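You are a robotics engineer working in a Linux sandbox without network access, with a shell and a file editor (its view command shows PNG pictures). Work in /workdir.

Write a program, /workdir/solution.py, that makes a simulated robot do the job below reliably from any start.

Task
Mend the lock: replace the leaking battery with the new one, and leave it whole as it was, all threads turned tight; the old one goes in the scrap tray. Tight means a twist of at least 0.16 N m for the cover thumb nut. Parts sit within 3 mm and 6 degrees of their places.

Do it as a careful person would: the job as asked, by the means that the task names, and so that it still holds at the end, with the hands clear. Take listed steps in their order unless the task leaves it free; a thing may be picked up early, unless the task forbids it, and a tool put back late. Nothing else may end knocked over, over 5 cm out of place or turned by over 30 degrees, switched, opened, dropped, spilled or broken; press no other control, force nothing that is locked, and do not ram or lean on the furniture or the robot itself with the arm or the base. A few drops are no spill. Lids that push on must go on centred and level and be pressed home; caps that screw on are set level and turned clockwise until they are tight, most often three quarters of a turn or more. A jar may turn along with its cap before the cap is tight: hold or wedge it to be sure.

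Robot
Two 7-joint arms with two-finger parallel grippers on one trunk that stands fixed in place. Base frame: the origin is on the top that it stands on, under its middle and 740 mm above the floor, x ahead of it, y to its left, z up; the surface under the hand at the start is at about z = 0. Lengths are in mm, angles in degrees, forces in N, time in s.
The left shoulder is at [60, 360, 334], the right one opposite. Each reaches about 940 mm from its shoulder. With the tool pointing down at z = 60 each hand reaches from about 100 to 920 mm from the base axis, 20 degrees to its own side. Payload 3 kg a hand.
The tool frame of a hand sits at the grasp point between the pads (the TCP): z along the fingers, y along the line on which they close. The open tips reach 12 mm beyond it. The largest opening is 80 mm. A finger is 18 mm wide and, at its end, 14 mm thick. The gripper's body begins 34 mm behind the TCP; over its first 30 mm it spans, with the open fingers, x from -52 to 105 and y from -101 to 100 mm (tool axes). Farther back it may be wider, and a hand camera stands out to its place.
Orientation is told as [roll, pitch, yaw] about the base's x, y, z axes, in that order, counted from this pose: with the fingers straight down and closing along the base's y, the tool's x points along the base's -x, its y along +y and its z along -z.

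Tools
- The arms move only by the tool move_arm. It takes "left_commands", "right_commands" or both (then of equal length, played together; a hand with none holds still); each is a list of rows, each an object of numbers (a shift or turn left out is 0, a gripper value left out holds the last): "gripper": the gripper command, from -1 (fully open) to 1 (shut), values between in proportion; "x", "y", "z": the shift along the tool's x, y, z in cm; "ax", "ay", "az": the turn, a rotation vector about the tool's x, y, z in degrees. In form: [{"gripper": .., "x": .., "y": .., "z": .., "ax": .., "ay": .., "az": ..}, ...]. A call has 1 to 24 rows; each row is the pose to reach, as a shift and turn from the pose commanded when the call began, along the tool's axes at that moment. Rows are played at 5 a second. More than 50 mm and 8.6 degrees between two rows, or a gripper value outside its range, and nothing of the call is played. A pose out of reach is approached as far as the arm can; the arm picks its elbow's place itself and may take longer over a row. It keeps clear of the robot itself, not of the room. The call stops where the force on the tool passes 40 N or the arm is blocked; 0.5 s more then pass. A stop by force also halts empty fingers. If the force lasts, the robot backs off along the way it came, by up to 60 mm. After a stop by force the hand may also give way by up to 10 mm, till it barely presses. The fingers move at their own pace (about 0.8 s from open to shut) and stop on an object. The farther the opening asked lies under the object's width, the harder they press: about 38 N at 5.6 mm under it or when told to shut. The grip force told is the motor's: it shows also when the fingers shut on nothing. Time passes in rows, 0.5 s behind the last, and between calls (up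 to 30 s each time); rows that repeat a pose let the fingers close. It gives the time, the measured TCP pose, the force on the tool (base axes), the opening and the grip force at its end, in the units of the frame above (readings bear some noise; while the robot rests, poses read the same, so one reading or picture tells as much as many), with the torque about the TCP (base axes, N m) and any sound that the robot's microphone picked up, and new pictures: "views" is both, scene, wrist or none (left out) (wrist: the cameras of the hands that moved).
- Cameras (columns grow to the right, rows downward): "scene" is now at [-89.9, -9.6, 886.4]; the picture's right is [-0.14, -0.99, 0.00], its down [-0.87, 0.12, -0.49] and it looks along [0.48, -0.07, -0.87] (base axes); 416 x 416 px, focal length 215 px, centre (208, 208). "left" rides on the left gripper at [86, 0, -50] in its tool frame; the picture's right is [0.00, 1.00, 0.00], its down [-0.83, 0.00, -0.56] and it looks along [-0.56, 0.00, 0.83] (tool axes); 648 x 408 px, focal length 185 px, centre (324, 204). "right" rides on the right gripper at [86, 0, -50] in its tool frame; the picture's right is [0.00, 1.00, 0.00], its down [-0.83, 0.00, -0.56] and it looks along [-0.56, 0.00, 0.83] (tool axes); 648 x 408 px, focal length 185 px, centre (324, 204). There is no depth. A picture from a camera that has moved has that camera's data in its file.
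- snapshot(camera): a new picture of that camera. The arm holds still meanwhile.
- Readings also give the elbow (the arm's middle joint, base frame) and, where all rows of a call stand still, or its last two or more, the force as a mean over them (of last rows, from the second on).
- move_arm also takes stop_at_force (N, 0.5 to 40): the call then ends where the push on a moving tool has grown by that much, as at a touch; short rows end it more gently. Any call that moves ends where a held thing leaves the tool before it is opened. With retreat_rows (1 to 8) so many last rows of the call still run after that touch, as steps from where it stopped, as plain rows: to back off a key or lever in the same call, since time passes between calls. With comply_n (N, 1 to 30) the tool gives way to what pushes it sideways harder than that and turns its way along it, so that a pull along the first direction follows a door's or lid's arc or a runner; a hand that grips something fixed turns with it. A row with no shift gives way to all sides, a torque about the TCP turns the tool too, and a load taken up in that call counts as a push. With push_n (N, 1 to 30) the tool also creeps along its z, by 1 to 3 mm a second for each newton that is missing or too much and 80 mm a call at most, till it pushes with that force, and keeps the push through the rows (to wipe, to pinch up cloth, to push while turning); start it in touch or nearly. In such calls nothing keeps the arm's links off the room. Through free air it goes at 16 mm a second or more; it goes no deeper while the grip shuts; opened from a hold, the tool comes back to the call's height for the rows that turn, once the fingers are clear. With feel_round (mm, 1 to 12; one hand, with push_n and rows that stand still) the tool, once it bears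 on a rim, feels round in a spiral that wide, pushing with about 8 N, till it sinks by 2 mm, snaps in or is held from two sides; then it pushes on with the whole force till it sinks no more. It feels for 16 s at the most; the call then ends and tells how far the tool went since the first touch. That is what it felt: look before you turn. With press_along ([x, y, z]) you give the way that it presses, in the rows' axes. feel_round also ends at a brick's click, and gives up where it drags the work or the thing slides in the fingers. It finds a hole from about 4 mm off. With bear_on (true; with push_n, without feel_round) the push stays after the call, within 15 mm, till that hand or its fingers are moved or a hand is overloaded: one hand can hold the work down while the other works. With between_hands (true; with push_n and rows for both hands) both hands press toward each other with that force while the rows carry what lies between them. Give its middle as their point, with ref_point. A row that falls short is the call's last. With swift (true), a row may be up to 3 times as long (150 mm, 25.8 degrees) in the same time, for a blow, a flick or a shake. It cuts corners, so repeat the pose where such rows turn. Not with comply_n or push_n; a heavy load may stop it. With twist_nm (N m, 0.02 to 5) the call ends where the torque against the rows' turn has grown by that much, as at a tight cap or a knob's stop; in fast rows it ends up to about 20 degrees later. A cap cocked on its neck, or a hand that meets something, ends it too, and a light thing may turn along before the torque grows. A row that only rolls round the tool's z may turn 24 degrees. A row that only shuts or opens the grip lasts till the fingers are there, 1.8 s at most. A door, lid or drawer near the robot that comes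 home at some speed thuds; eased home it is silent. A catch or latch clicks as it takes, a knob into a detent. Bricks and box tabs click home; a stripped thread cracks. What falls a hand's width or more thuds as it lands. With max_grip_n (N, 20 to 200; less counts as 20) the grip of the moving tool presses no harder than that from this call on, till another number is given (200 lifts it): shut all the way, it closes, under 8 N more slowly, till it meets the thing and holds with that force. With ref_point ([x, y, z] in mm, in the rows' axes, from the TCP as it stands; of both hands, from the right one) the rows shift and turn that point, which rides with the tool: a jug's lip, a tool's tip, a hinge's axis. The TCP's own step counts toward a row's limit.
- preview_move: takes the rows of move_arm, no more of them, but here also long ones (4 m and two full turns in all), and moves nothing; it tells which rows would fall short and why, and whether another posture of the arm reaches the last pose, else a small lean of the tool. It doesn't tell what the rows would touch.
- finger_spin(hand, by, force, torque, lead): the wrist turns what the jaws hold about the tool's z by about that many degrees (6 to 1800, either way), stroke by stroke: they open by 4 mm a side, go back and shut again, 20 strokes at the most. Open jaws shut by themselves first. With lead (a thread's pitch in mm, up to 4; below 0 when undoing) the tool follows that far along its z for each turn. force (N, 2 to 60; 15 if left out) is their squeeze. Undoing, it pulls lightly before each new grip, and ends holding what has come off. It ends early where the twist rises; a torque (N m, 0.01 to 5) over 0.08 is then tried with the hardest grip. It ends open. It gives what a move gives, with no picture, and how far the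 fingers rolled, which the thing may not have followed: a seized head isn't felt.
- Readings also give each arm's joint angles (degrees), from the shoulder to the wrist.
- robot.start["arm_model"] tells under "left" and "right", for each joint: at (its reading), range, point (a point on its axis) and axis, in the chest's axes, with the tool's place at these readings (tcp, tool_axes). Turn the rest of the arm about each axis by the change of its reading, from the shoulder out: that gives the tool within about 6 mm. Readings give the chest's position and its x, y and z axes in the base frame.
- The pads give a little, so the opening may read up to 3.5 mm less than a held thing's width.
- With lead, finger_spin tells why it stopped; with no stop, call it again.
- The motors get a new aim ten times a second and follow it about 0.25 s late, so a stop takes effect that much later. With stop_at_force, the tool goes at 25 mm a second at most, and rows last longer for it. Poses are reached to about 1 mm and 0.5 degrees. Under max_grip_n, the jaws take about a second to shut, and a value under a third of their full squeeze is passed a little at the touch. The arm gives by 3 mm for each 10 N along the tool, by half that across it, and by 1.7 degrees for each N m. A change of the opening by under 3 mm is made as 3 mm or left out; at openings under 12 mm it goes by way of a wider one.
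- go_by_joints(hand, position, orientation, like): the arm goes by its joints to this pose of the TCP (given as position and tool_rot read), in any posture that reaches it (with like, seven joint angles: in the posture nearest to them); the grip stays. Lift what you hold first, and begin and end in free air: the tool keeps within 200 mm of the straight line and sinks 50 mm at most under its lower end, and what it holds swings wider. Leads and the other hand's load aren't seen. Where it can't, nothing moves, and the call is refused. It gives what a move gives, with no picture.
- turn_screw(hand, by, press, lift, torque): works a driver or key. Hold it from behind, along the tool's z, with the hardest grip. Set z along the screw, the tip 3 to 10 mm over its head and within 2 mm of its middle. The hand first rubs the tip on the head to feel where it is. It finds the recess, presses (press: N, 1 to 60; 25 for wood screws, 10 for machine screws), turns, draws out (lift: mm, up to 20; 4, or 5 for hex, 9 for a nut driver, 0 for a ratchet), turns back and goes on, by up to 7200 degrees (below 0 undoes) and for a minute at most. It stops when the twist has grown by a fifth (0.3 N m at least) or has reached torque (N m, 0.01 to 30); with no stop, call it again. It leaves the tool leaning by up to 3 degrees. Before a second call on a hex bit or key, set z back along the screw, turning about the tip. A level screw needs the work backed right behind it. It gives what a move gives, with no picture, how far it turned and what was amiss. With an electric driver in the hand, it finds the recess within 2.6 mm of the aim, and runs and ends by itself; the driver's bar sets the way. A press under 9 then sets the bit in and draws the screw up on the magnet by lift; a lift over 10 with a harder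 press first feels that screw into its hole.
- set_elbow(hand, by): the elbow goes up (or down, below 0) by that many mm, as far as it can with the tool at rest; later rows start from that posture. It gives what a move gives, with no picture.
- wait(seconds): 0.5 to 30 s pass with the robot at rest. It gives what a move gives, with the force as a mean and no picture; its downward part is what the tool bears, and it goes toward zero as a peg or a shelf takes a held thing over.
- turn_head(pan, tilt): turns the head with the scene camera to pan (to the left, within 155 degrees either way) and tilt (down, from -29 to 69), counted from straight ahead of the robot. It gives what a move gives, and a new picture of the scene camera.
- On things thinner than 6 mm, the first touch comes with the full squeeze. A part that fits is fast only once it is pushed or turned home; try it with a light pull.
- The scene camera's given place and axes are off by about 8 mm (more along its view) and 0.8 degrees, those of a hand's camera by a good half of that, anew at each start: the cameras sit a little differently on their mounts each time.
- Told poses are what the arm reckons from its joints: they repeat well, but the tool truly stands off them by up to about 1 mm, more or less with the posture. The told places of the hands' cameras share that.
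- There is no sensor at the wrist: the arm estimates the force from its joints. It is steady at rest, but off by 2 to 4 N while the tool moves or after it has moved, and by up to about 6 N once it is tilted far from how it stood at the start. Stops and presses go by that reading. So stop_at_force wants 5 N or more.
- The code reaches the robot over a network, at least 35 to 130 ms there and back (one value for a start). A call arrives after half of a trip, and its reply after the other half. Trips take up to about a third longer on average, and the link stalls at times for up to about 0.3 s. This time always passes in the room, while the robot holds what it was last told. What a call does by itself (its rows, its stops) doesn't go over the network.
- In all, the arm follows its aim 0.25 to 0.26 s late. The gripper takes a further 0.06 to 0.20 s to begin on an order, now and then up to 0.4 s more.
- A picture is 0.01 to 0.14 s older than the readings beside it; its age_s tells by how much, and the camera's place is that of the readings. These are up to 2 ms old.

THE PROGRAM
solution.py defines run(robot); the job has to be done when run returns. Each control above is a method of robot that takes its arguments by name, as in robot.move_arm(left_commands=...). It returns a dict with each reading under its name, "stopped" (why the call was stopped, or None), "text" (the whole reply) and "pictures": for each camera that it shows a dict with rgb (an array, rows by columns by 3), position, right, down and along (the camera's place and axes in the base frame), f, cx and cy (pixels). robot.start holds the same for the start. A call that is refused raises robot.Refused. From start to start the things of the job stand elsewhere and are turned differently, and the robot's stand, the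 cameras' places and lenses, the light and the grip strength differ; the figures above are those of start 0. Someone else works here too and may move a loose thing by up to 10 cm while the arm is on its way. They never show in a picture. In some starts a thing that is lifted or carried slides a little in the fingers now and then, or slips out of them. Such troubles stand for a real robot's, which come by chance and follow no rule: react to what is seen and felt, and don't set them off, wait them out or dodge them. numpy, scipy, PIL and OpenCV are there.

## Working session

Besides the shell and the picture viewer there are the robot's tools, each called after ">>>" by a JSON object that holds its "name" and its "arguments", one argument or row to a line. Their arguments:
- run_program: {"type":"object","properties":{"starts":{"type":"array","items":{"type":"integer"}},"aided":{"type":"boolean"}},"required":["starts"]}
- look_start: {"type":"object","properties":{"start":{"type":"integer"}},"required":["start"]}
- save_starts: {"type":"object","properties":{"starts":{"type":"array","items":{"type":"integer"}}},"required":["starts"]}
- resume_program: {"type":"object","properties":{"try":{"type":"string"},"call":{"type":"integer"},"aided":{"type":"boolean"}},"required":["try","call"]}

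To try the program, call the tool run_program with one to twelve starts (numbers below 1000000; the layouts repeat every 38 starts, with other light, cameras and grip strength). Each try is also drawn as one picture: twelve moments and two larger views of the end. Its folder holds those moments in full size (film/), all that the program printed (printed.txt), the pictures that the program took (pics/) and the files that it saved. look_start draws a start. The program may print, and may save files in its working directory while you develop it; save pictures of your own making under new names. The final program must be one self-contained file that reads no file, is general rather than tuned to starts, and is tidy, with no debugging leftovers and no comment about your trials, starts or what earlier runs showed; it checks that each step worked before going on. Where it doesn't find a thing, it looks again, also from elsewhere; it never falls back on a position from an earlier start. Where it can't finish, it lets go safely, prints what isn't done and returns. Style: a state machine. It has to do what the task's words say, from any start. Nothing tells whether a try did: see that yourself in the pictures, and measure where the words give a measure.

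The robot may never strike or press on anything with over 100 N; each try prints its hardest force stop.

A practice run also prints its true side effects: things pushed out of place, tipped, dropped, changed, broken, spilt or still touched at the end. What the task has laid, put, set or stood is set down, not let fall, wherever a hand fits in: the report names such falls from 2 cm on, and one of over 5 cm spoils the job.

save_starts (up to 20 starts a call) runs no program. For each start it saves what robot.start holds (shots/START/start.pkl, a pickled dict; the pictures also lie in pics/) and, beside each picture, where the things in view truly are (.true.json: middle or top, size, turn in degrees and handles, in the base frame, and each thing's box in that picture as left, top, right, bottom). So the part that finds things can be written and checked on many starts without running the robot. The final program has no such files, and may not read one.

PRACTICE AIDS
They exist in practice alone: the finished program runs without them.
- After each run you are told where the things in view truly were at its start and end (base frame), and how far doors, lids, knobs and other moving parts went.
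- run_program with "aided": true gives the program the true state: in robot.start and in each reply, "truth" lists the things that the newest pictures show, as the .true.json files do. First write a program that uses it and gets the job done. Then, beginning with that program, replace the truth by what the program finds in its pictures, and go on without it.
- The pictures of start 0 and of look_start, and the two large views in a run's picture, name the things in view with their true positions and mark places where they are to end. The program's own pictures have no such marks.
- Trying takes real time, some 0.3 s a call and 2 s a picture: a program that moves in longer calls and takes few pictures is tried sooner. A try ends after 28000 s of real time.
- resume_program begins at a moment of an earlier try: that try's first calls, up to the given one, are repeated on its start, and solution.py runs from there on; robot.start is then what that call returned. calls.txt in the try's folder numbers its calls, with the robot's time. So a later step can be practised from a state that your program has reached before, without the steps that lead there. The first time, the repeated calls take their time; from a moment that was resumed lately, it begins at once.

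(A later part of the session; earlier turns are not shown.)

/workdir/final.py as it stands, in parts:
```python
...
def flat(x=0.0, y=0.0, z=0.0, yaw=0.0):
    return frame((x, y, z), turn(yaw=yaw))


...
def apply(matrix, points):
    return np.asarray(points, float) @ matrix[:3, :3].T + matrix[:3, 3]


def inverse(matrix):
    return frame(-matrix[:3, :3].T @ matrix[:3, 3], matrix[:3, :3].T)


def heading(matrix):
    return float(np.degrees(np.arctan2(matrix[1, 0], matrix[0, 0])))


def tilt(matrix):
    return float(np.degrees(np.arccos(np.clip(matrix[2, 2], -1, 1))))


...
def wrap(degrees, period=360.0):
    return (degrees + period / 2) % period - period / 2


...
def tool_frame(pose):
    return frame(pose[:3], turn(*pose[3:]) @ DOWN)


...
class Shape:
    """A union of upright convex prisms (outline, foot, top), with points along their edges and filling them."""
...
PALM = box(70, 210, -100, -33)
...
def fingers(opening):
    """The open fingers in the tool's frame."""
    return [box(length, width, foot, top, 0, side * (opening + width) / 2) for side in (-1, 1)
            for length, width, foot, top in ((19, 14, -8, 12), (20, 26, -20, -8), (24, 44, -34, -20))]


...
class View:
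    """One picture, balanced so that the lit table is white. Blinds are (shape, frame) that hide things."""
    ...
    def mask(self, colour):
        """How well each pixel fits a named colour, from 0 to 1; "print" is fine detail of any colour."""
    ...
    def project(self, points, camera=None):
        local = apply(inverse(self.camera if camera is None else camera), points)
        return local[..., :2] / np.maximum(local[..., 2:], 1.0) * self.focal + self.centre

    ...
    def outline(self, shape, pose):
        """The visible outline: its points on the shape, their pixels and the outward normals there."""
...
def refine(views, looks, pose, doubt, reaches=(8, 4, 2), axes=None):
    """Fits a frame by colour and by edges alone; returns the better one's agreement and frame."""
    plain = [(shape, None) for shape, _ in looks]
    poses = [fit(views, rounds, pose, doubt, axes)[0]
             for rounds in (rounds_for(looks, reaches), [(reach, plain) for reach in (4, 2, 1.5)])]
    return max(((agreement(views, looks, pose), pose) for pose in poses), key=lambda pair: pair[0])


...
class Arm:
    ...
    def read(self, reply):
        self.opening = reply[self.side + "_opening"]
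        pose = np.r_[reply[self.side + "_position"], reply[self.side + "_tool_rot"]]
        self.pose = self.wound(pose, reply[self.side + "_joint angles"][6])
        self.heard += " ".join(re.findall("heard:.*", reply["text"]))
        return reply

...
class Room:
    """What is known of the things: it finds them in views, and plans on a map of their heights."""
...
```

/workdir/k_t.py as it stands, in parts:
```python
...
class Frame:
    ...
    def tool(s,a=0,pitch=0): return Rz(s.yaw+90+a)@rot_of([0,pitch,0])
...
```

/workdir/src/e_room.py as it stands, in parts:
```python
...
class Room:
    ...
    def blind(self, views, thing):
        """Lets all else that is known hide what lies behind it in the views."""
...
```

```bash
cd /workdir; ls runs/018_start0 | head -20; f=$(find runs/018_start0 -name log.txt); cut -c1-200 $f | head -175
```

```text
calls.txt
film
film.png
full.txt
log.txt
p001.pkl
p002.pkl
p003.pkl
p004.pkl
p005.pkl
p006.pkl
p007.pkl
p008.pkl
p009.pkl
p010.pkl
p011.pkl
p012.pkl
p013.pkl
p014.pkl
p015.pkl
   0.0 #0 SURVEY  
   8.6 #5    survey lock (340.0 -94.0 0.0 y-102.0 t0.0) ERR -12.0 -19.2 0.0 y1.0 tilt 0; leaflet (585.9 -235.4 -0.0 y-100.0 t0.0) ERR -0.3 -19.3 -0.0 y-3.0 tilt 0; scrap tray (326.0 200.0 0.0 y105.0 t
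  12.1 #6 FIND lock l
  26.0 #18    calib p4 3 (356.0 -110.2 0.0 y-102.9 t0.0) ERR 0.2 -0.0 0.0 y0.1 tilt 0 mount [ -2.3   5.  -11.1] 2.6s
  26.0 #18    settle lock table ERR 0.2 -0.0 0.0 y0.1 tilt 0
  26.0 #18 FIND scrap tray l
  40.1 #28    recog p7 3 scrap tray (338.3 191.5 0.0 y103.3 t0.0) 0.6 1.7s
  40.1 #28    settle scrap tray table ERR 0.5 0.2 0.0 y0.3 tilt 0
  40.1 #28 REACH lever l
  50.5 #33    refit p8 lock 0.82 moved (-0.0 0.0 0.0 y0.1 t0.0) ERR 0.1 0.0 0.0 y0.2 tilt 0
  50.5 #33    refit p8 lever 0.81 moved (0.4 0.5 0.0 y0.1 t0.0) ERR 0.6 0.1 0.0 y0.3 tilt 0
  50.5 #33 GRASP lever l
  55.8 #36 LIFT lever l
  55.8 #37    held p9 0.84 d [0.4 0.8 1.5] a1.3 op 22.7 ERR -0.1 -0.3 0.0 y0.2 tilt 0
  57.3 #38    ! move_arm heard: pop
  57.3 #38 LAY lever l
  69.5 #45    held p10 0.38 d [-0.  -0.   1.7] a1.0 op 22.7 ERR 0.2 -0.1 0.4 y-0.1 tilt 0
  70.5 #46    goal [410.0, 445.0, 25.7, 0.0, 0.0, 47.2]
  72.7 #47    touch z25.8
  72.7 #47 RELEASE lever l
  75.3 #50    refit p11 lever 0.89 moved (-0.3 0.6 0.0 y0.2 t0.0) ERR 0.2 0.8 0.0 y-0.1 tilt 0
  75.3 #50 REACH thumb turn l
  86.4 #57    refit p12 lock 0.76 moved (0.2 -0.1 0.0 y-0.1 t0.0) ERR 0.3 -0.1 0.0 y0.1 tilt 0
  86.4 #57    refit p12 thumb turn 1.00 moved (0.5 1.0 0.0 y0.2 t0.0) ERR 1.2 0.3 0.0 y0.3 tilt 0
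  86.4 #57 GRASP thumb turn l
  91.7 #60 LIFT thumb turn l
  91.7 #61    held p13 0.92 d [ 1.8  1.2 -0.6] a0.6 op 12.5 ERR 0.1 -0.7 -0.1 y0.3 tilt 0
  93.1 #62    ! move_arm heard: pop
  93.1 #62 LAY thumb turn l
 104.2 #69    held p14 0.31 d [-0.6  0.   0.4] a0.9 op 12.5 ERR -0.3 -0.8 0.2 y-0.0 tilt 0
 105.1 #70    goal [605.0, 400.0, 16.0, 0.0, 0.0, -12.7]
 107.4 #71    touch z15.9
 107.4 #71 RELEASE thumb turn l
 110.0 #74    refit p15 thumb turn 0.95 moved (-0.1 0.4 0.0 y-1.0 t0.0) ERR -0.3 0.7 0.0 y-0.8 tilt 0
 110.0 #74 REACH far nut l
 116.9 #80    refit p16 lock 0.96 moved (-0.5 0.7 0.0 y0.1 t0.0) ERR -0.2 0.7 0.0 y0.2 tilt 0
 116.9 #80    refit p16 far nut 0.88 moved (-0.1 -0.0 0.0 y0.0 t0.0) ERR 0.0 -0.1 -0.0 y0.2 tilt 0
 116.9 #80 GRASP far nut l
 122.2 #83 UNSCREW far nut l
 122.2 #85    range 225
 187.9 #99 LIFT far nut l
 187.9 #100    held p17 0.83 d [-1.5  0.9 -0.4] a0.4 op 24.0 ERR -1.5 -1.4 -0.1 y-8.6 tilt 0
 189.1 #101 LAY far nut l
 195.3 #105    held p18 0.86 d [-0.3  0.  -0.2] a0.0 op 24.0 ERR -1.0 -1.0 -1.1 y-8.7 tilt 0
 196.3 #106    goal [515.0, 130.0, 14.2, 0.0, 0.0, -89.6]
 198.4 #107    touch z13.7
 198.4 #107 RELEASE far nut l
 201.2 #110    refit p19 far nut 1.00 moved (1.7 0.1 0.0 y-0.0 t0.0) ERR 0.0 -0.4 0.0 y-8.7 tilt 0
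 201.2 #110 REACH near nut l
 204.1 #114    refit p20 lock 0.90 moved (0.5 -0.8 0.0 y-0.3 t0.0) ERR 0.4 -0.2 0.0 y-0.1 tilt 0
 204.1 #114    refit p20 near nut 0.98 moved (-0.5 0.1 0.0 y0.0 t0.0) ERR -0.1 0.2 -0.0 y-0.1 tilt 0
 204.1 #114 GRASP near nut l
 209.1 #117 UNSCREW near nut l
 209.1 #119    range 225
 274.1 #133 LIFT near nut l
 274.1 #134    held p21 0.83 d [-0.8  0.7 -0.3] a0.4 op 24.0 ERR -0.9 -1.4 0.1 y-0.9 tilt 0
 276.4 #136 LAY near nut l
 282.5 #140    held p22 0.60 d [-0.5 -0.  -0.2] a0.2 op 24.0 ERR -1.2 -0.4 0.3 y0.0 tilt 0
 283.5 #141    goal [590.0, 295.0, 13.9, 0.0, 0.0, -9.9]
 285.8 #142    touch z14.1
 285.8 #142 RELEASE near nut l
 290.2 #147    refit p23 near nut 1.00 moved (1.1 -0.2 0.0 y-0.0 t0.0) ERR 0.4 0.3 0.0 y0.0 tilt 0
 290.2 #147 REACH cover l
 296.2 #153    refit p24 lock 1.00 moved (-0.8 0.0 0.0 y0.1 t0.0) ERR 0.6 0.1 0.0 y0.0 tilt 0
 296.2 #153    refit p24 cover 0.96 moved (-0.4 0.1 0.0 y-0.0 t0.0) ERR 0.2 0.2 -0.0 y0.0 tilt 0
 296.2 #153 GRASP cover l
 301.8 #156 LIFT cover l
 301.8 #157    held p25 1.00 d [0.3 0.7 0. ] a0.1 op 57.9 ERR 0.2 0.2 0.1 y0.1 tilt 0
 303.3 #158 LAY cover l
 310.8 #164    held p26 0.97 d [-0.4  0.   0.1] a0.2 op 57.9 ERR 0.6 -0.9 0.0 y-0.1 tilt 0
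 311.8 #165    goal [500.0, 325.0, 31.1, 0.0, 0.0, -102.9]
 314.0 #166    touch z31.4
 314.0 #166 RELEASE cover l
 316.6 #169    refit p27 cover 0.99 moved (0.1 0.2 0.0 y0.0 t0.0) ERR 0.4 -0.4 0.0 y-0.1 tilt 0
 316.6 #169 REACH clamp l
 321.6 #174    refit p28 lock 1.00 moved (0.4 0.0 0.0 y0.0 t0.0) ERR 1.0 0.1 0.0 y0.1 tilt 0
 321.6 #174    refit p28 clamp 1.00 moved (-0.3 0.1 0.0 y0.1 t0.0) ERR -0.2 0.0 -0.0 y0.2 tilt 0
 321.6 #174 GRASP clamp l
 329.4 #179 LIFT clamp l
 329.4 #180    held p29 0.94 d [ 0.8  0.8 -0.3] a0.2 op 49.3 ERR -0.1 -0.5 0.0 y-0.1 tilt 0
 330.8 #181 LAY clamp l
 335.4 #185    held p30 0.98 d [-0.  -0.   0.2] a0.8 op 49.3 ERR 0.3 -0.2 0.1 y-0.1 tilt 0
 336.4 #186    goal [215.0, 40.0, 13.0, 0.0, 0.0, -103.1]
 338.5 #187    touch z13.3
 338.5 #187 RELEASE clamp l
 341.1 #190    refit p31 clamp 1.00 moved (-0.1 0.6 0.0 y0.4 t0.0) ERR 0.2 0.5 0.0 y0.3 tilt 0
 341.1 #190 REACH old battery l
 343.6 #194    refit p32 lock 1.00 moved (-1.0 -0.2 0.0 y-0.0 t0.0) ERR -0.1 -0.1 0.0 y0.0 tilt 0
 343.6 #194    refit p32 old battery 0.78 moved (0.5 0.0 0.0 y-0.0 t0.0) ERR -0.4 0.5 -0.0 y-0.0 tilt 0
 343.6 #194 GRASP old battery l
 348.7 #197 LIFT old battery l
 348.7 #198    held p33 0.68 d [1.2 0.6 0.1] a0.3 op 29.5 ERR -0.6 0.1 0.1 y-0.1 tilt 0
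 349.9 #199 DISCARD old battery l
 354.3 #203    refit p34 scrap tray 0.74 moved (-0.6 0.7 0.0 y0.1 t0.0) ERR 1.1 -0.6 0.0 y0.4 tilt 0
 354.3 #203    held p34 0.61 d [-2.1 -0.   0.9] a1.4 op 29.5 ERR -0.2 -0.6 0.4 y0.1 tilt 0
 355.6 #204    goal [337.2, 192.8, 20.6, 0.0, 1.4, -76.6]
 359.0 #205    touch z19.6
 359.0 #205 RELEASE old battery l
 361.6 #208    refit p35 old battery 0.91 moved (-0.9 0.4 0.0 y-0.1 t0.0) ERR 1.8 0.4 -1.0 y-0.6 tilt 0
 371.8 #212 FIND lock r
 383.4 #223    calib p38 3 None  mount None 1.6s
 383.4 #223 FIND lock r
 395.0 #232    calib p41 3 None  mount None 2.5s
 395.0 #232 FIND lock r
 407.3 #241    calib p44 3 (355.3 -110.1 0.0 y-103.0 t0.0) ERR 1.2 -0.4 0.0 y-0.0 tilt 0 mount [-1.6 -4.2  4.6] 2.4s
 407.3 #241 FIND lock r
 420.0 #250    calib p47 3 None  mount None 2.2s
 420.0 #250 FIND lock r
 432.4 #259    calib p50 3 None  mount None 2.7s
 432.4 #259 FIND lock r
 445.0 #268    calib p53 3 (355.2 -110.1 0.0 y76.9 t0.0) ERR 1.2 -0.5 0.0 y179.9 tilt 0 mount [-1.1 -5.   4.3] 2.2s
 445.0 #268 FIND lock r
 457.4 #277    calib p56 3 (339.0 -179.9 0.0 y76.9 t0.0) ERR 72.9 -0.6 0.0 y179.9 tilt 0 mount [-2.8 -1.7  6. ] 2.1s
 457.4 #277    settle lock table ERR 72.9 -0.6 0.0 y179.9 tilt 0
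 457.4 #277 FIND new battery r
 470.8 #287    recog p59 3 new battery (263.9 -367.4 8.5 y-15.3 t1.1) 0.84 5.2s
 470.8 #287    settle new battery loose ERR -0.2 0.6 0.5 y-0.3 tilt 0
 470.8 #287 REACH new battery r
 470.8 #289    grip [ 0.   0.1 19.3 -0.7 30.5 34.7]
 480.5 #292    refit p60 new battery 0.72 moved (1.5 -1.4 0.0 y0.2 t0.0) ERR 1.3 -0.8 0.5 y-0.0 tilt 0
 480.5 #292 GRASP new battery r
 485.7 #295 LIFT new battery r
 485.7 #296    held p61 0.65 d [-2.2 -2.   1.6] a1.4 op 29.5 ERR 5.5 -0.6 0.7 y-1.0 tilt 0
 486.9 #297 LAY new battery r
 491.3 #301    held p62 0.38 d [-2.8 -0.   0.9] a0.1 op 29.5 ERR 5.8 -0.5 1.6 y-1.0 tilt 0
 492.4 #302    goal [170.4, -109.9, 19.9, -0.0, 30.0, 20.0]
 494.6 #303    touch z20.8
 494.6 #303 RELEASE new battery r
 497.3 #306    refit p63 new battery 0.97 moved (-5.9 -1.9 0.0 y0.8 t0.0) ERR 0.3 -1.8 0.0 y-0.2 tilt 0
 506.6 #311 REACH new battery l
 516.4 #318    refit p64 new battery 1.00 moved (-0.0 1.5 0.0 y0.2 t0.0) ERR 0.2 -0.3 0.0 y-0.1 tilt 0
 516.4 #318 GRASP new battery l
 521.5 #321 LIFT new battery l
 521.5 #322    held p65 0.98 d [0.  0.9 0.9] a0.6 op 29.5 ERR -0.8 0.3 0.1 y0.6 tilt 0
 522.7 #323 SEAT new battery l
 528.9 #329    refit p66 lock 0.81 moved (-0.0 -1.1 0.0 y0.2 t0.0) ERR 72.9 0.6 0.0 y-179.9 tilt 0
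 528.9 #329    held p66 0.17 d [-0.4  0.   0.2] a0.1 op 29.7 ERR 3.0 0.0 19.4 y-0.7 tilt 42
 532.1 #332    ! move_arm stopped in row 1 (left hand): the force on the tool passed its limit at 45 N (the readings are from after the stop); the commanded pose is now the measured one
 532.1 #332    TROUBLE the left arm stopped: stopped in row 1 (left hand): the force on the tool passed its limit at 45 N (the readings are from after the stop); the commanded pose is now the measured
 532.1 #332 RECOVER new battery l
 533.2 #333 LAY new battery l
 537.5 #337    held p67 0.05 d [-0.  -0.   1.4] a0.4 op 29.7 ERR 4.2 0.4 19.9 y-0.2 tilt 42
 538.5 #338    goal [200.0, -65.0, 15.9, 0.0, 0.0, -103.2]
 540.7 #340    touch z33.8
 540.7 #340    TROUBLE something is in the way
 540.7 #340 RECOVER new battery l
 541.8 #341 LAY new battery l
 544.5 #345    held p68 0.03 d [ 0.  -0.  -0.4] a0.0 op 29.7 ERR 3.4 0.4 19.1 y-0.3 tilt 41
 545.5 #346    goal [110.0, -155.0, 15.9, 0.0, 0.0, -103.2]
 547.9 #348    touch z33.5
 547.9 #348    TROUBLE something is in the way
 547.9 #348 RECOVER new battery l
 549.0 #349 LAY new battery l
 553.5 #352    ! move_arm stopped in row 16 (left hand): the force on the tool passed its limit at 42 N (the readings are from after the stop); the commanded pose is now the measured one
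 553.5 #352    TROUBLE the left arm stopped: stopped in row 16 (left hand): the force on the tool passed its limit at 42 N (the readings are from after the stop); the commanded pose is now the measure
 553.5 #352 RECOVER new battery l
 554.6 #353 LAY new battery l
 556.5 #355    ! move_arm stopped in row 4 (left hand): the force on the tool passed its limit at 40 N (the readings are from after the stop); the commanded pose is now the measured one
 556.5 #355    TROUBLE the left arm stopped: stopped in row 4 (left hand): the force on the tool passed its limit at 40 N (the readings are from after the stop); the commanded pose is now the measured
 556.5 #355 RECOVER new battery l
 557.6 #356 LAY new battery l
 559.4 #358    ! move_arm stopped in row 3 (left hand): the force on the tool passed its limit at 40 N (the readings are from after the stop); the commanded pose is now the measured one
 559.4 #358    TROUBLE the left arm stopped: stopped in row 3 (left hand): the force on the tool passed its limit at 40 N (the readings are from after the stop); the commanded pose is now the measured
 559.4 #358 RECOVER new battery l
 560.4 #359 LAY new battery l
 562.3 #361    ! move_arm stopped in row 3 (left hand): the force on the tool passed its limit at 40 N (the readings are from after the stop); the commanded pose is now the measured one
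 562.3 #361    TROUBLE the left arm stopped: stopped in row 3 (left hand): the force on the tool passed its limit at 40 N (the readings are from after the stop); the commanded pose is now the measured
 562.3 #361 RECOVER new battery l
 563.4 #362 LAY new battery l
 565.5 #364    ! move_arm stopped in row 3 (left hand): the force on the tool passed its limit at 44 N (the readings are from after the stop); the commanded pose is now the measured one
 565.5 #364    TROUBLE the left arm stopped: stopped in row 3 (left hand): the force on the tool passed its limit at 44 N (the readings are from after the stop); the commanded pose is now the measured
 565.5 #364 RECOVER new battery l
 566.6 #365 LAY new battery l
 570.4 #369    ! move_arm stopped in row 1 (left hand): the force on the tool passed its limit at 52 N (the readings are from after the stop); the commanded pose is now the measured one
 570.4 #369    TROUBLE the left arm stopped: stopped in row 1 (left hand): the force on the tool passed its limit at 52 N (the readings are from after the stop); the commanded pose is now the measured
```

```bash
cd /workdir && cat > lg.sh <<'E'
#!/bin/bash
# usage: lg.sh run from to  : compact log
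awk -v a=${2:-0} -v b=${3:-99999} '$1>=a && $1<=b' runs/$1/log.txt | grep -v -E '   goal|heard: pop|GRASP|LIFT|RELEASE' | sed -E 's/ +/ /g; s/ tilt 0$//; s/ 0\.0 y/ y/g; s/ t0\.0//; s/ moved//; s/\(the readings.*//' | cut -c1-${W:-130}
E
chmod +x lg.sh; ./lg.sh 018_start7 0 620 | grep -v -E 'touch|LAY' | awk '$1<45 || $1>290 || /TROUBLE|!/'
```

```text
 0.0 #0 SURVEY 
 9.6 #5 survey lock (158.0 -108.0 y-102.0) ERR 2.7 -13.7 y-1.0 tilt 0; leaflet (515.9 -92.9 -0.0 y-82.0 t0.0) ; scrap tray (312.0 
 12.9 #6 FIND lock l
 27.8 #18 calib p4 3 (171.4 -107.8 y-101.9) ERR -0.0 -0.7 y-0.9 tilt 0 mount [ 1. -1.2 -0.5] 2.2s
 27.8 #18 settle lock table ERR -0.0 -0.7 y-0.9
 27.8 #18 FIND scrap tray l
 44.0 #30 recog p7 3 scrap tray (328.8 210.3 y78.3) 0.69 1.8s
 44.0 #30 settle scrap tray table ERR -1.2 -0.5 y-0.7
 44.0 #30 REACH lever l
 327.2 #157 held p21 0.90 d [ 0.1 -0.1 -0.1] a0.1 op 24.0 ERR -0.1 0.0 -0.4 y-8.3 tilt 1
 338.2 #163 held p22 1.00 d [ 0.3 -0. 0.1] a0.0 op 23.2 ERR 0.6 0.0 -0.1 y-16.5
 344.1 #168 refit p23 near nut 1.00 (-1.1 0.0 y0.0) ERR 0.0 -0.0 y-21.5
 344.1 #168 REACH cover l
 353.6 #175 refit p24 lock 1.00 (-0.7 2.1 y0.1) ERR -0.1 0.0 y-1.0
 353.6 #175 refit p24 cover 1.00 (-0.2 0.1 y-0.0) ERR -0.3 0.2 -0.0 y-1.0
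 359.4 #179 held p25 0.97 d [ 0.3 -0.1 0. ] a0.3 op 58.2 ERR -0.2 0.2 -0.1 y-1.2
 365.0 #184 ! move_arm stopped in row 11 (left hand): the held thing left the tool; the commanded pose is now the measured one
 365.0 #184 TROUBLE it slipped out of the fingers
 365.0 #184 RECOVER cover l
 369.4 #187 FIND cover l
 381.3 #196 recog p28 3 cover (287.8 41.6 16.6 y-75.9 t17.4) 0.94 9.3s
 381.3 #196 settle cover loose ERR -1.5 4.4 16.6 y-0.9 tilt 17
 381.3 #196 REACH cover l
 381.3 #197 grip [ 0. 0. 31. -14.9 -5.5 -19.2]
 395.4 #199 refit p29 cover 0.97 (0.2 0.5 -0.1 y0.0) ERR -1.4 4.9 16.6 y-0.8 tilt 17
 402.3 #204 held p30 0.14 d [ 2.2 -0.2 -2.1] a1.8 op 65.8 ERR -3.4 -1.4 17.6 y-13.3 tilt 14
 411.5 #210 held p31 0.39 d [-0.8 -0. 5. ] a1.1 op 58.2 ERR -8.2 -0.7 17.1 y-1.2 tilt 6
 418.1 #216 refit p32 cover 0.98 (9.1 -2.8 y0.4) ERR -0.1 0.6 y-0.9
 418.1 #216 REACH clamp l
 423.2 #220 refit p33 lock 0.98 (0.3 -0.9 y0.2) ERR 0.2 -0.8 y-0.8
 423.2 #220 refit p33 clamp 1.00 (-0.0 0.3 y0.2) ERR 0.1 0.0 -0.0 y-0.6
 429.3 #224 held p34 0.94 d [0.5 0.3 0.1] a0.5 op 49.2 ERR -0.1 0.3 0.1 y-0.8
 436.4 #229 held p35 0.92 d [ 1. 0. -0.3] a1.1 op 49.2 ERR 0.5 0.3 0.4 y-0.8 tilt 1
 442.4 #234 refit p36 clamp 1.00 (1.3 0.1 y-0.2) ERR 0.1 -0.5 y-0.9
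 442.4 #234 REACH old battery l
 445.2 #238 refit p37 lock 1.00 (-0.8 -0.5 y0.0) ERR -0.6 -1.3 y-0.8
 445.2 #238 refit p37 old battery 0.57 (0.3 -0.4 y-1.2) ERR -0.5 -0.9 -0.0 y-2.0
 450.8 #242 held p38 0.68 d [-1.7 -0.1 0.1] a0.8 op 29.5 ERR -1.1 0.4 -0.1 y-0.8
 452.2 #243 DISCARD old battery l
 458.0 #248 refit p39 scrap tray 0.39 (-3.4 -14.9 y0.3) ERR 1.6 -3.1 y-1.5
 458.0 #248 TROUBLE the scrap tray is not where it should be
 458.0 #248 RECOVER old battery l
 465.7 #254 held p40 0.58 d [ 1.1 -0. 1. ] a0.7 op 29.5 ERR -0.5 -0.1 0.2 y-0.9
 471.8 #259 refit p41 old battery 0.68 (1.5 -0.2 y-0.7) ERR -0.3 -0.7 y-1.6
 471.8 #259 FIND scrap tray l
 485.2 #270 recog p44 3 scrap tray (345.5 205.3 y78.9) 0.78 1.8s
 485.2 #270 settle scrap tray table ERR -0.3 -0.5 y-1.1
 485.2 #270 REACH old battery l
 494.8 #275 refit p45 old battery 0.61 (5.1 -0.1 y0.2) ERR 4.8 -1.0 y-1.4
 500.5 #279 held p46 0.40 d [-1.5 0.7 0.5] a1.5 op 30.0 ERR -47.8 -0.3 0.1 y-3.4
 501.8 #280 DISCARD old battery l
 508.7 #286 refit p47 scrap tray 0.59 (-1.4 -0.4 y-0.7) ERR 1.1 -0.2 y-1.8
 508.7 #286 held p47 0.36 d [-0.8 -0. -0.3] a0.8 op 30.0 ERR -47.5 0.7 0.1 y-3.4
 517.0 #292 refit p48 old battery 0.35 (2.8 -4.8 y0.7) ERR -38.2 0.3 2.6 y0.2 tilt 19
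 517.0 #292 TROUBLE the old battery is not where it should be
 517.0 #292 RECOVER old battery l
 520.9 #295 FIND old battery l
 532.9 #304 recog p51 3 old battery (230.7 56.2 88.1 y72.8 t9.2) 0.57 6.3s
 532.9 #304 FIND old battery l
 550.6 #314 recog p54 3 old battery (170.6 -87.4 34.2 y71.8 t13.9) 0.59 6.7s
 550.6 #314 FIND old battery l
 568.6 #324 recog p57 3 old battery (149.7 -179.5 30.8 y84.4 t10.1) 0.55 6.5s
 568.6 #324 settle old battery loose ERR 372.9 -119.4 27.8 y4.4 tilt 18
 568.6 #324 REACH old battery l
 568.6 #325 grip [ 0. -0. 16. -3.8 0. -180. ]
 579.4 #328 refit p58 old battery 0.79 (2.8 0.7 0.5 y-5.1 t0.9) 
 584.4 #331 TROUBLE the fingers did not get it
 584.4 #331 RECOVER old battery l
 588.4 #334 FIND old battery l
 600.3 #343 recog p61 3 old battery (160.6 -184.0 30.7 y85.5 t13.3) 0.71 8.2s
 600.3 #343 settle old battery loose ERR 375.4 -107.9 27.7 y5.5 tilt 18
 600.3 #343 REACH old battery l
 600.3 #344 grip [ 0. 0. 16. -10.2 0. 180. ]
 613.9 #346 refit p62 old battery 0.52 (0.2 1.8 0.3 y3.4 t0.8) 
 619.1 #349 TROUBLE the fingers did not get it
 619.1 #349 RECOVER old battery l
```

```bash
cd /workdir && ./lg.sh 018_start14 0 700 | grep -v -E 'touch|LAY' | awk '$1<65 || $1>345 || /TROUBLE|!|range/'
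```

```text
 0.0 #0 SURVEY 
 9.1 #5 survey lock (284.0 4.0 y-108.0) ERR 4.1 0.2 y-1.0 tilt 0; leaflet (544.0 -52.6 y-94.0 t0.0) ; scrap tray (256.0 312.0 y75.
 12.4 #6 FIND lock l
 28.4 #20 calib p4 3 (285.7 7.0 y-108.8) ERR 0.8 0.9 y-1.8 tilt 0 mount [ 4.7 -4.4 5.3] 2.4s
 28.4 #20 settle lock table ERR 0.8 0.9 y-1.8
 28.4 #20 FIND scrap tray l
 42.6 #30 recog p7 3 scrap tray None False 1.8s
 42.6 #30 FIND scrap tray l
 54.9 #39 recog p10 3 scrap tray (253.5 305.8 y78.0) 0.54 2.5s
 54.9 #39 FIND scrap tray l
 239.4 #171 range 225
 329.2 #205 range 225
 395.9 #221 held p51 0.77 d [-2.2 0.5 -1.1] a0.2 op 24.1 ERR -1.2 -0.3 -0.9 y-1.6
 405.1 #228 held p52 0.74 d [ 0.3 -0. 0.1] a0.3 op 24.1 ERR -0.4 -0.2 -1.3 y-1.8
 411.1 #233 refit p53 near nut 1.00 (1.3 -0.1 y-0.0) ERR -0.2 0.2 y-1.8
 411.1 #233 REACH cover l
 415.6 #237 refit p54 lock 1.00 (-0.8 2.9 y-0.1) ERR 0.3 0.0 y-1.6
 415.6 #237 refit p54 cover 1.00 (0.2 0.1 y0.0) ERR 0.5 0.2 -0.0 y-1.6
 421.6 #241 held p55 0.97 d [ 0.2 -0. 0.3] a0.3 op 58.2 ERR 0.4 -0.2 0.1 y-1.6
 428.3 #247 held p56 0.25 d [ 0.3 -0. 6.2] a6.8 op 57.7 ERR 0.8 0.1 4.6 y0.4
 434.9 #253 refit p57 cover 0.98 (-0.1 0.2 y-1.7) ERR 0.2 0.3 y-1.3
 434.9 #253 REACH clamp l
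 438.5 #257 refit p58 lock 1.00 (-0.0 -0.8 y-0.0) ERR 0.3 -0.8 y-1.6
 438.5 #257 refit p58 clamp 1.00 (0.5 0.1 y-0.0) ERR 0.1 0.4 -0.0 y-1.7
 444.4 #261 held p59 0.97 d [-0.2 0.4 0.2] a0.3 op 49.3 ERR -0.6 -0.1 y-1.6
 453.8 #267 held p60 1.00 d [ 0. 0. -0.1] a0.6 op 49.3 ERR -0.3 0.7 -0.3 y-1.6
 459.8 #272 refit p61 clamp 1.00 (0.3 -0.1 y-0.3) ERR 0.3 -0.1 y-1.9
 470.1 #275 FIND lock r
 484.1 #287 calib p64 3 (285.9 8.0 y73.0) ERR 0.0 -0.1 y180.0 tilt 0 mount [-0.3 -1.7 -4.3] 1.4s
 484.1 #287 settle lock table ERR 0.0 -0.1 y180.0
 484.1 #287 REACH old battery r
 490.4 #290 refit p65 lock 0.97 (-0.5 0.5 y0.0) ERR 0.5 -0.6 y-180.0
 490.4 #290 refit p65 old battery 0.45 (-3.4 -6.9 y0.2) ERR 99.9 6.4 -0.0 y0.2
 490.4 #290 TROUBLE the old battery is not where it should be
 490.4 #290 RECOVER old battery r
 502.2 #297 FIND old battery l
 516.4 #309 recog p68 3 old battery None False 8.6s
 516.4 #309 FIND old battery l
 535.5 #318 recog p71 3 old battery None False 11.4s
 535.5 #318 FIND old battery l
 557.5 #328 recog p74 3 old battery (315.5 89.8 37.5 y71.8 t6.5) 0.72 11.8s
 557.5 #328 FIND old battery l
 584.3 #341 recog p77 3 old battery (317.1 78.6 27.5 y70.7 t3.3) 0.83 9.1s
 584.3 #341 settle old battery loose ERR -28.6 9.2 -13.5 y-2.3
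 604.9 #346 REACH old battery r
 604.9 #347 grip [-0.1 0. 17.6 -0.2 15. -0.1]
 609.7 #350 refit p78 old battery 0.85 (0.8 0.5 y1.8 t0.1) ERR -29.4 8.7 -13.5 y-0.5
 614.7 #354 TROUBLE the fingers did not get it
 614.7 #354 RECOVER old battery r
 630.5 #365 FIND old battery l
 642.4 #376 recog p81 3 old battery (423.9 202.5 7.1 y-15.3 t21.8) 0.7 7.8s
 642.4 #376 FIND old battery l
 661.1 #386 recog p84 3 old battery (314.7 81.6 36.3 y72.4 t2.0) 0.74 7.7s
 661.1 #386 FIND old battery l
 679.5 #396 recog p87 3 old battery (426.6 216.8 -7.1 y161.5 t25.0) 0.89 6.7s
 679.5 #396 FIND old battery l
 697.3 #406 recog p90 3 old battery (321.6 105.5 40.5 y71.5 t2.3) 0.55 6.5s
 697.3 #406 FIND old battery l
```

```bash
cd /workdir && cat > vlib.py <<'E'
exec(open('/workdir/final.py').read())
import pickle,glob,time,os
TN={'lever':'door lever','thumb turn':'thumb turn','cover':'lock cover','clamp':'battery clamp','old battery':'leaking battery','new battery':'new battery','near nut':'cover thumb nut','far nut':'cover thumb nut','lock':'door lock','scrap tray':'scrap tray','leaflet':'leaflet'}
def raw(run,n):
    d=pickle.load(open(f'/workdir/runs/{run}/p{n:03d}.pkl','rb')); d['pic']['rgb']=cv2.imdecode(d['png'],1); return d
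def load(run,n,mount='own'):
    d=raw(run,n)
    if d['cam']=='scene': v=View(d['pic'])
    else:
        pose,op,m=d['arm']; m=m if isinstance(mount,str) else mount
        v=View(d['pic'],np.eye(4) if m is None else m,[(Shape(PALM,*fingers(op)),tool_frame(pose))])
    v.d=d; return v
def mkroom(v):
    r=Room(); r.by={t.name:t for t in (r.lock,r.tray,r.leaflet,*r.parts)}
    for k,(pl,po) in v.d['things'].items(): r.by[k].place,r.by[k].pose=pl,po
    return r
def truth(v,name,near=None):
    ts=[t for t in v.d['truth'] or () if t['name']==TN[name]]
    if not ts: return None
    t=ts[0] if near is None else min(ts,key=lambda t:np.linalg.norm(np.array(t['centre'][:2])-near[:2,3]))
    return flat(*t['centre'][:2],t['foot_top_z'][0],t['yaw'])@flat(0,-51.7*(name=='lever'))
def err(T,P,period=360):
    if T is None or P is None: return 'None'
    d=inverse(T)@P; return '%.1f %.1f %.1f y%.1f t%.0f'%(*d[:3,3],wrap(heading(d),period),tilt(d))
def img(v,S=1,gamma=.6,mask=None,over=()):
    im=(255*np.clip(v.rgb[...,::-1]/1.25,0,1)**gamma).astype(np.uint8) if mask is None else cv2.cvtColor((255*v.mask(mask)).astype(np.uint8),cv2.COLOR_GRAY2BGR)
    im=cv2.resize(im,None,fx=S,fy=S,interpolation=cv2.INTER_CUBIC)
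    for k,(sh,P) in enumerate(over):
        if P is not None:
            for u in v.outline(sh,P)[1]: cv2.circle(im,tuple(((u+.5)*S).astype(int)),0,[(0,255,0),(0,0,255),(255,0,255)][k%3],-1)
    return im
def crop(v,im,point,w,h,S=1):
    c=((v.project(np.asarray(point,float))+.5)*S).astype(int); c=np.clip(c,0,v.size*S).astype(int)
    return cv2.copyMakeBorder(im,h,h,w,w,0)[c[1]+h-h//2:c[1]+2*h-h//2,c[0]+w-w//2:c[0]+2*w-w//2].copy()
def tile(ims,n,name='v/a.png'):
    ims=list(ims)
    while len(ims)%n: ims.append(ims[0]*0)
    cv2.imwrite('/workdir/'+name,np.vstack([np.hstack(ims[i:i+n]) for i in range(0,len(ims),n)]))
def pf(F): return 'None' if F is None else '(%.1f %.1f %.1f y%.1f t%.1f)'%(*F[:3,3],heading(F),tilt(F))
E
cat > t2.py <<'E'
exec(open('vlib.py').read())
ims=[]
for run,n in (('018_start0',32),('018_start0',35),('018_start7',41),('018_start7',45),('018_start7',49),('018_start14',66)):
    v=load(run,n); T=truth(v,'old battery'); c=T[:3,3]
    ims+=[crop(v,img(v,2),c,400,330,2),crop(v,img(v,2,mask='grey'),c,400,330,2)]
tile(ims,4)
E
python3 t2.py
```

```text
(no output)
```

View /workdir/v/a.png

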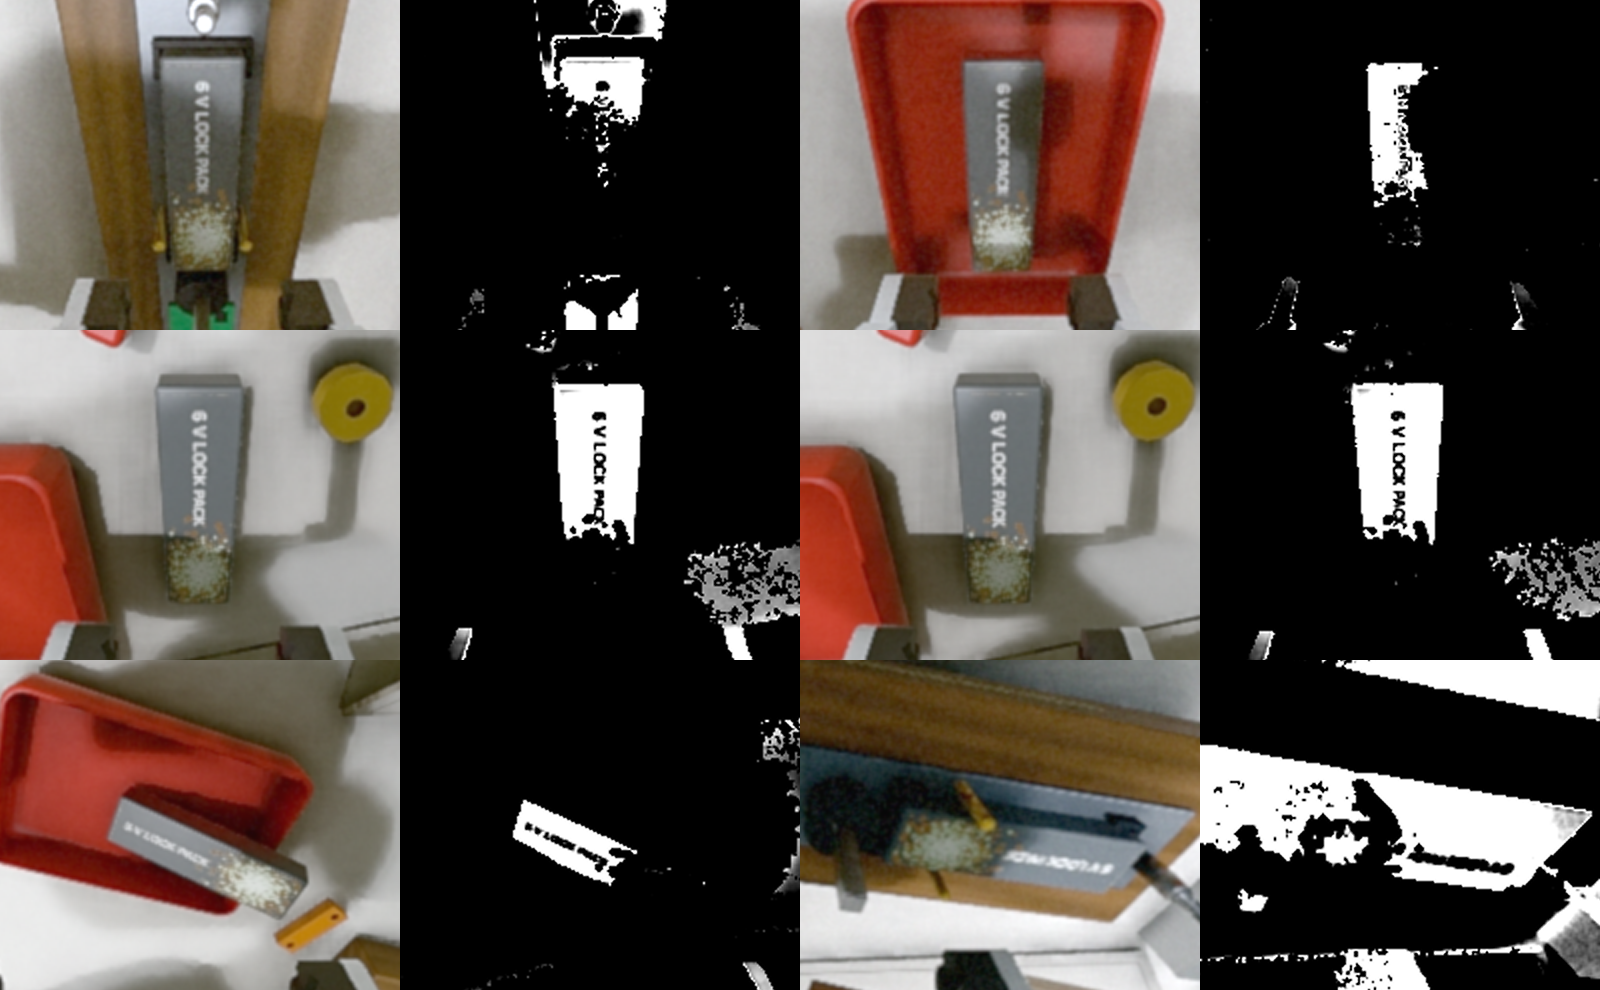

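```bash
cd /workdir && cat > t2.py <<'E'
exec(open('vlib.py').read())
ims=[]
for n in (25,26,29,30,31,45,46,47):
    v=load('018_start7',n); print(n,[(t['name'],t['centre'],t['yaw'],t['tilt']) for t in v.d['truth'] if t['name'] in ('leaking battery','scrap tray')[:1+(n<40)] and (n>40 or t['name']=='scrap tray')])
    ims.append(cv2.resize(img(v),None,fx=.62,fy=.62,interpolation=cv2.INTER_AREA))
tile(ims,4)
E
python3 t2.py; sed -n '275,279p' runs/018_start7/full.txt | cut -c1-330
```

```text
25 [('scrap tray', [329.0, 209.0, 15.0], -101.0, 0)]
26 [('scrap tray', [329.0, 210.0, 15.0], -101.0, 0)]
29 [('scrap tray', [329.0, 210.0, 15.0], -101.0, 0)]
30 [('scrap tray', [341.0, 207.0, 15.0], -101.0, 0)]
31 [('scrap tray', [346.0, 205.0, 15.0], -100.0, 0)]
45 [('leaking battery', [455.0, 233.0, 9.0], -101.0, 0)]
46 [('leaking battery', [446.0, 181.0, 9.0], -99.0, 0)]
47 [('leaking battery', [338.0, 158.0, 57.0], -98.0, 0)]
275 494.8 snapshot {'camera': 'left'} 0 [None, None, None, None, None, None] taken
276 496.3 move_arm {} 3 [[453.5, 228.9, 51.9], [-0.1, 0.0, -102.4], [-1.4, -2.0, 0.1], 43.5, 0.0, [-82.6, -47.2, 113.5, 144.9, 77.3, 43.7, -135.1]] 
277 499.0 move_arm {'stop_at_force': 8.0} 10 [[453.1, 228.2, 15.6], [-0.1, 0.0, -102.4], [-0.5, 0.7, -0.1], 43.5, 0.1, [-87.8, -50.9, 120.5, 142.3, 83.6, 42.3, -138.6]] 
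278 500.5 move_arm {'max_grip_n': 200} 1 [[453.2, 228.3, 15.7], [-0.1, 0.0, -102.4], [-0.7, 0.9, 0.1], 30.0, 28.5, [-87.8, -50.8, 120.5, 142.3, 83.6, 42.3, -138.6]] 
279 500.5 snapshot {'camera': 'left'} 0 [None, None, None, None, None, None] taken
```

View /workdir/v/a.png

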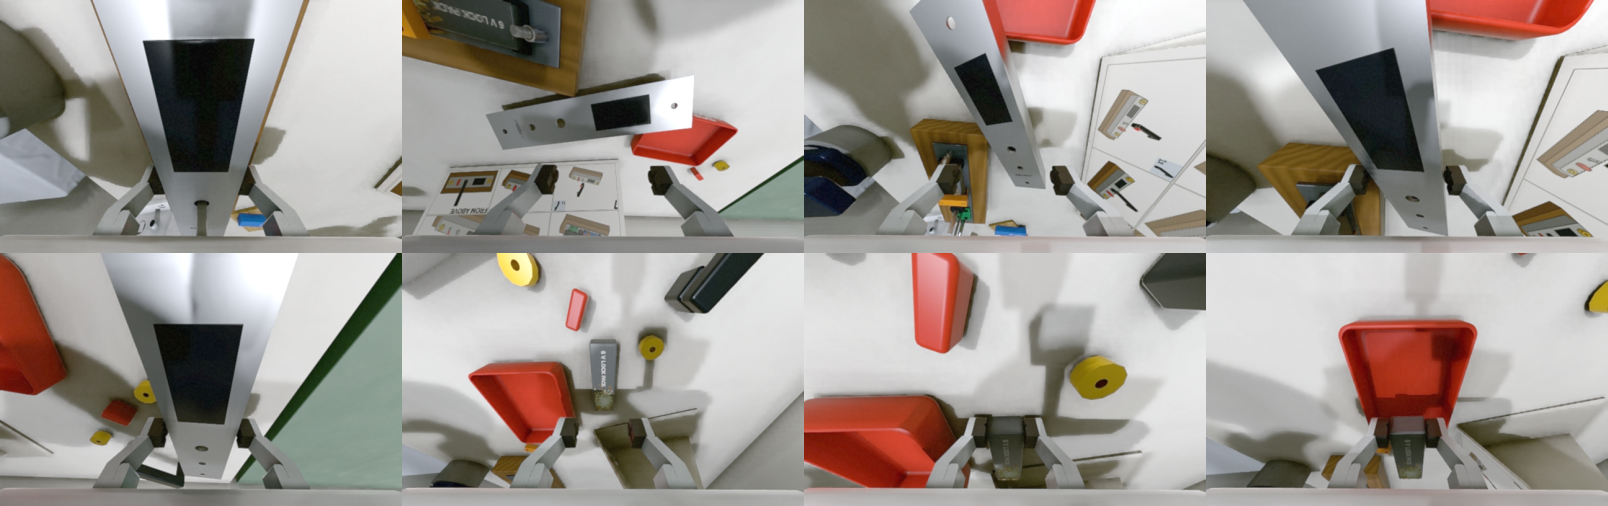

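```bash
cd /workdir && cat > t2.py <<'E'
exec(open('vlib.py').read())
ims=[]
for run,n in (('018_start0',9),('018_start0',10),('018_start0',13),('018_start0',14),('018_start0',34),('018_start0',61),('018_start0',62),('018_start14',56)):
    v=load(run,n); r=mkroom(v); p=r.by[v.d['part']]; tool=tool_frame(v.d['arm'][0]); r.blind([v],p)
    P=tool@v.d['held']; s,Q=refine([v],p.looks,P,(3,1,2,1,3,1),axes=tool)
    print(n,p.name,round(s,2),err(P,Q),len(v.outline(p.shape,Q)[0]),'| truth',err(truth(v,p.name),Q))
    S=2 if p.name in('cover','lever') or 'batt' in p.name else 4
    if p.name=='cover': S=1
    ims.append(crop(v,img(v,S,over=[(sh,Q) for sh,_ in p.looks]),apply(tool,[15*(S<4),0,0]),400,440,S))
tile(ims,4)
E
python3 t2.py
```

```text
9 lever 0.84 0.5 0.9 -1.4 y0.0 t1 94 | truth 0.3 0.6 -1.4 y0.2 t1
10 lever 0.81 -0.4 0.0 -0.2 y-0.2 t0 86 | truth -0.2 -0.1 0.2 y-0.3 t0
13 thumb turn 0.92 1.1 1.7 0.6 y0.3 t1 50 | truth 1.2 1.0 0.5 y0.6 t0
14 thumb turn 0.95 0.2 0.1 -0.6 y-0.1 t1 60 | truth -0.1 -0.7 -0.4 y-0.1 t1
34 old battery 0.88 0.6 0.3 -1.3 y0.3 t1 94 | truth 0.4 -0.3 -0.9 y0.4 t1
61 new battery 0.65 0.7 -2.0 -2.5 y0.7 t1 103 | truth 6.2 -2.6 -1.8 y-0.3 t1
62 new battery 0.63 0.8 -2.5 -2.8 y0.7 t1 102 | truth 6.6 -3.0 -1.3 y-0.3 t1
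56 cover 0.96 0.1 0.0 -4.0 y-1.7 t0 78 | truth 1.0 0.1 0.6 y-1.3 t0
```

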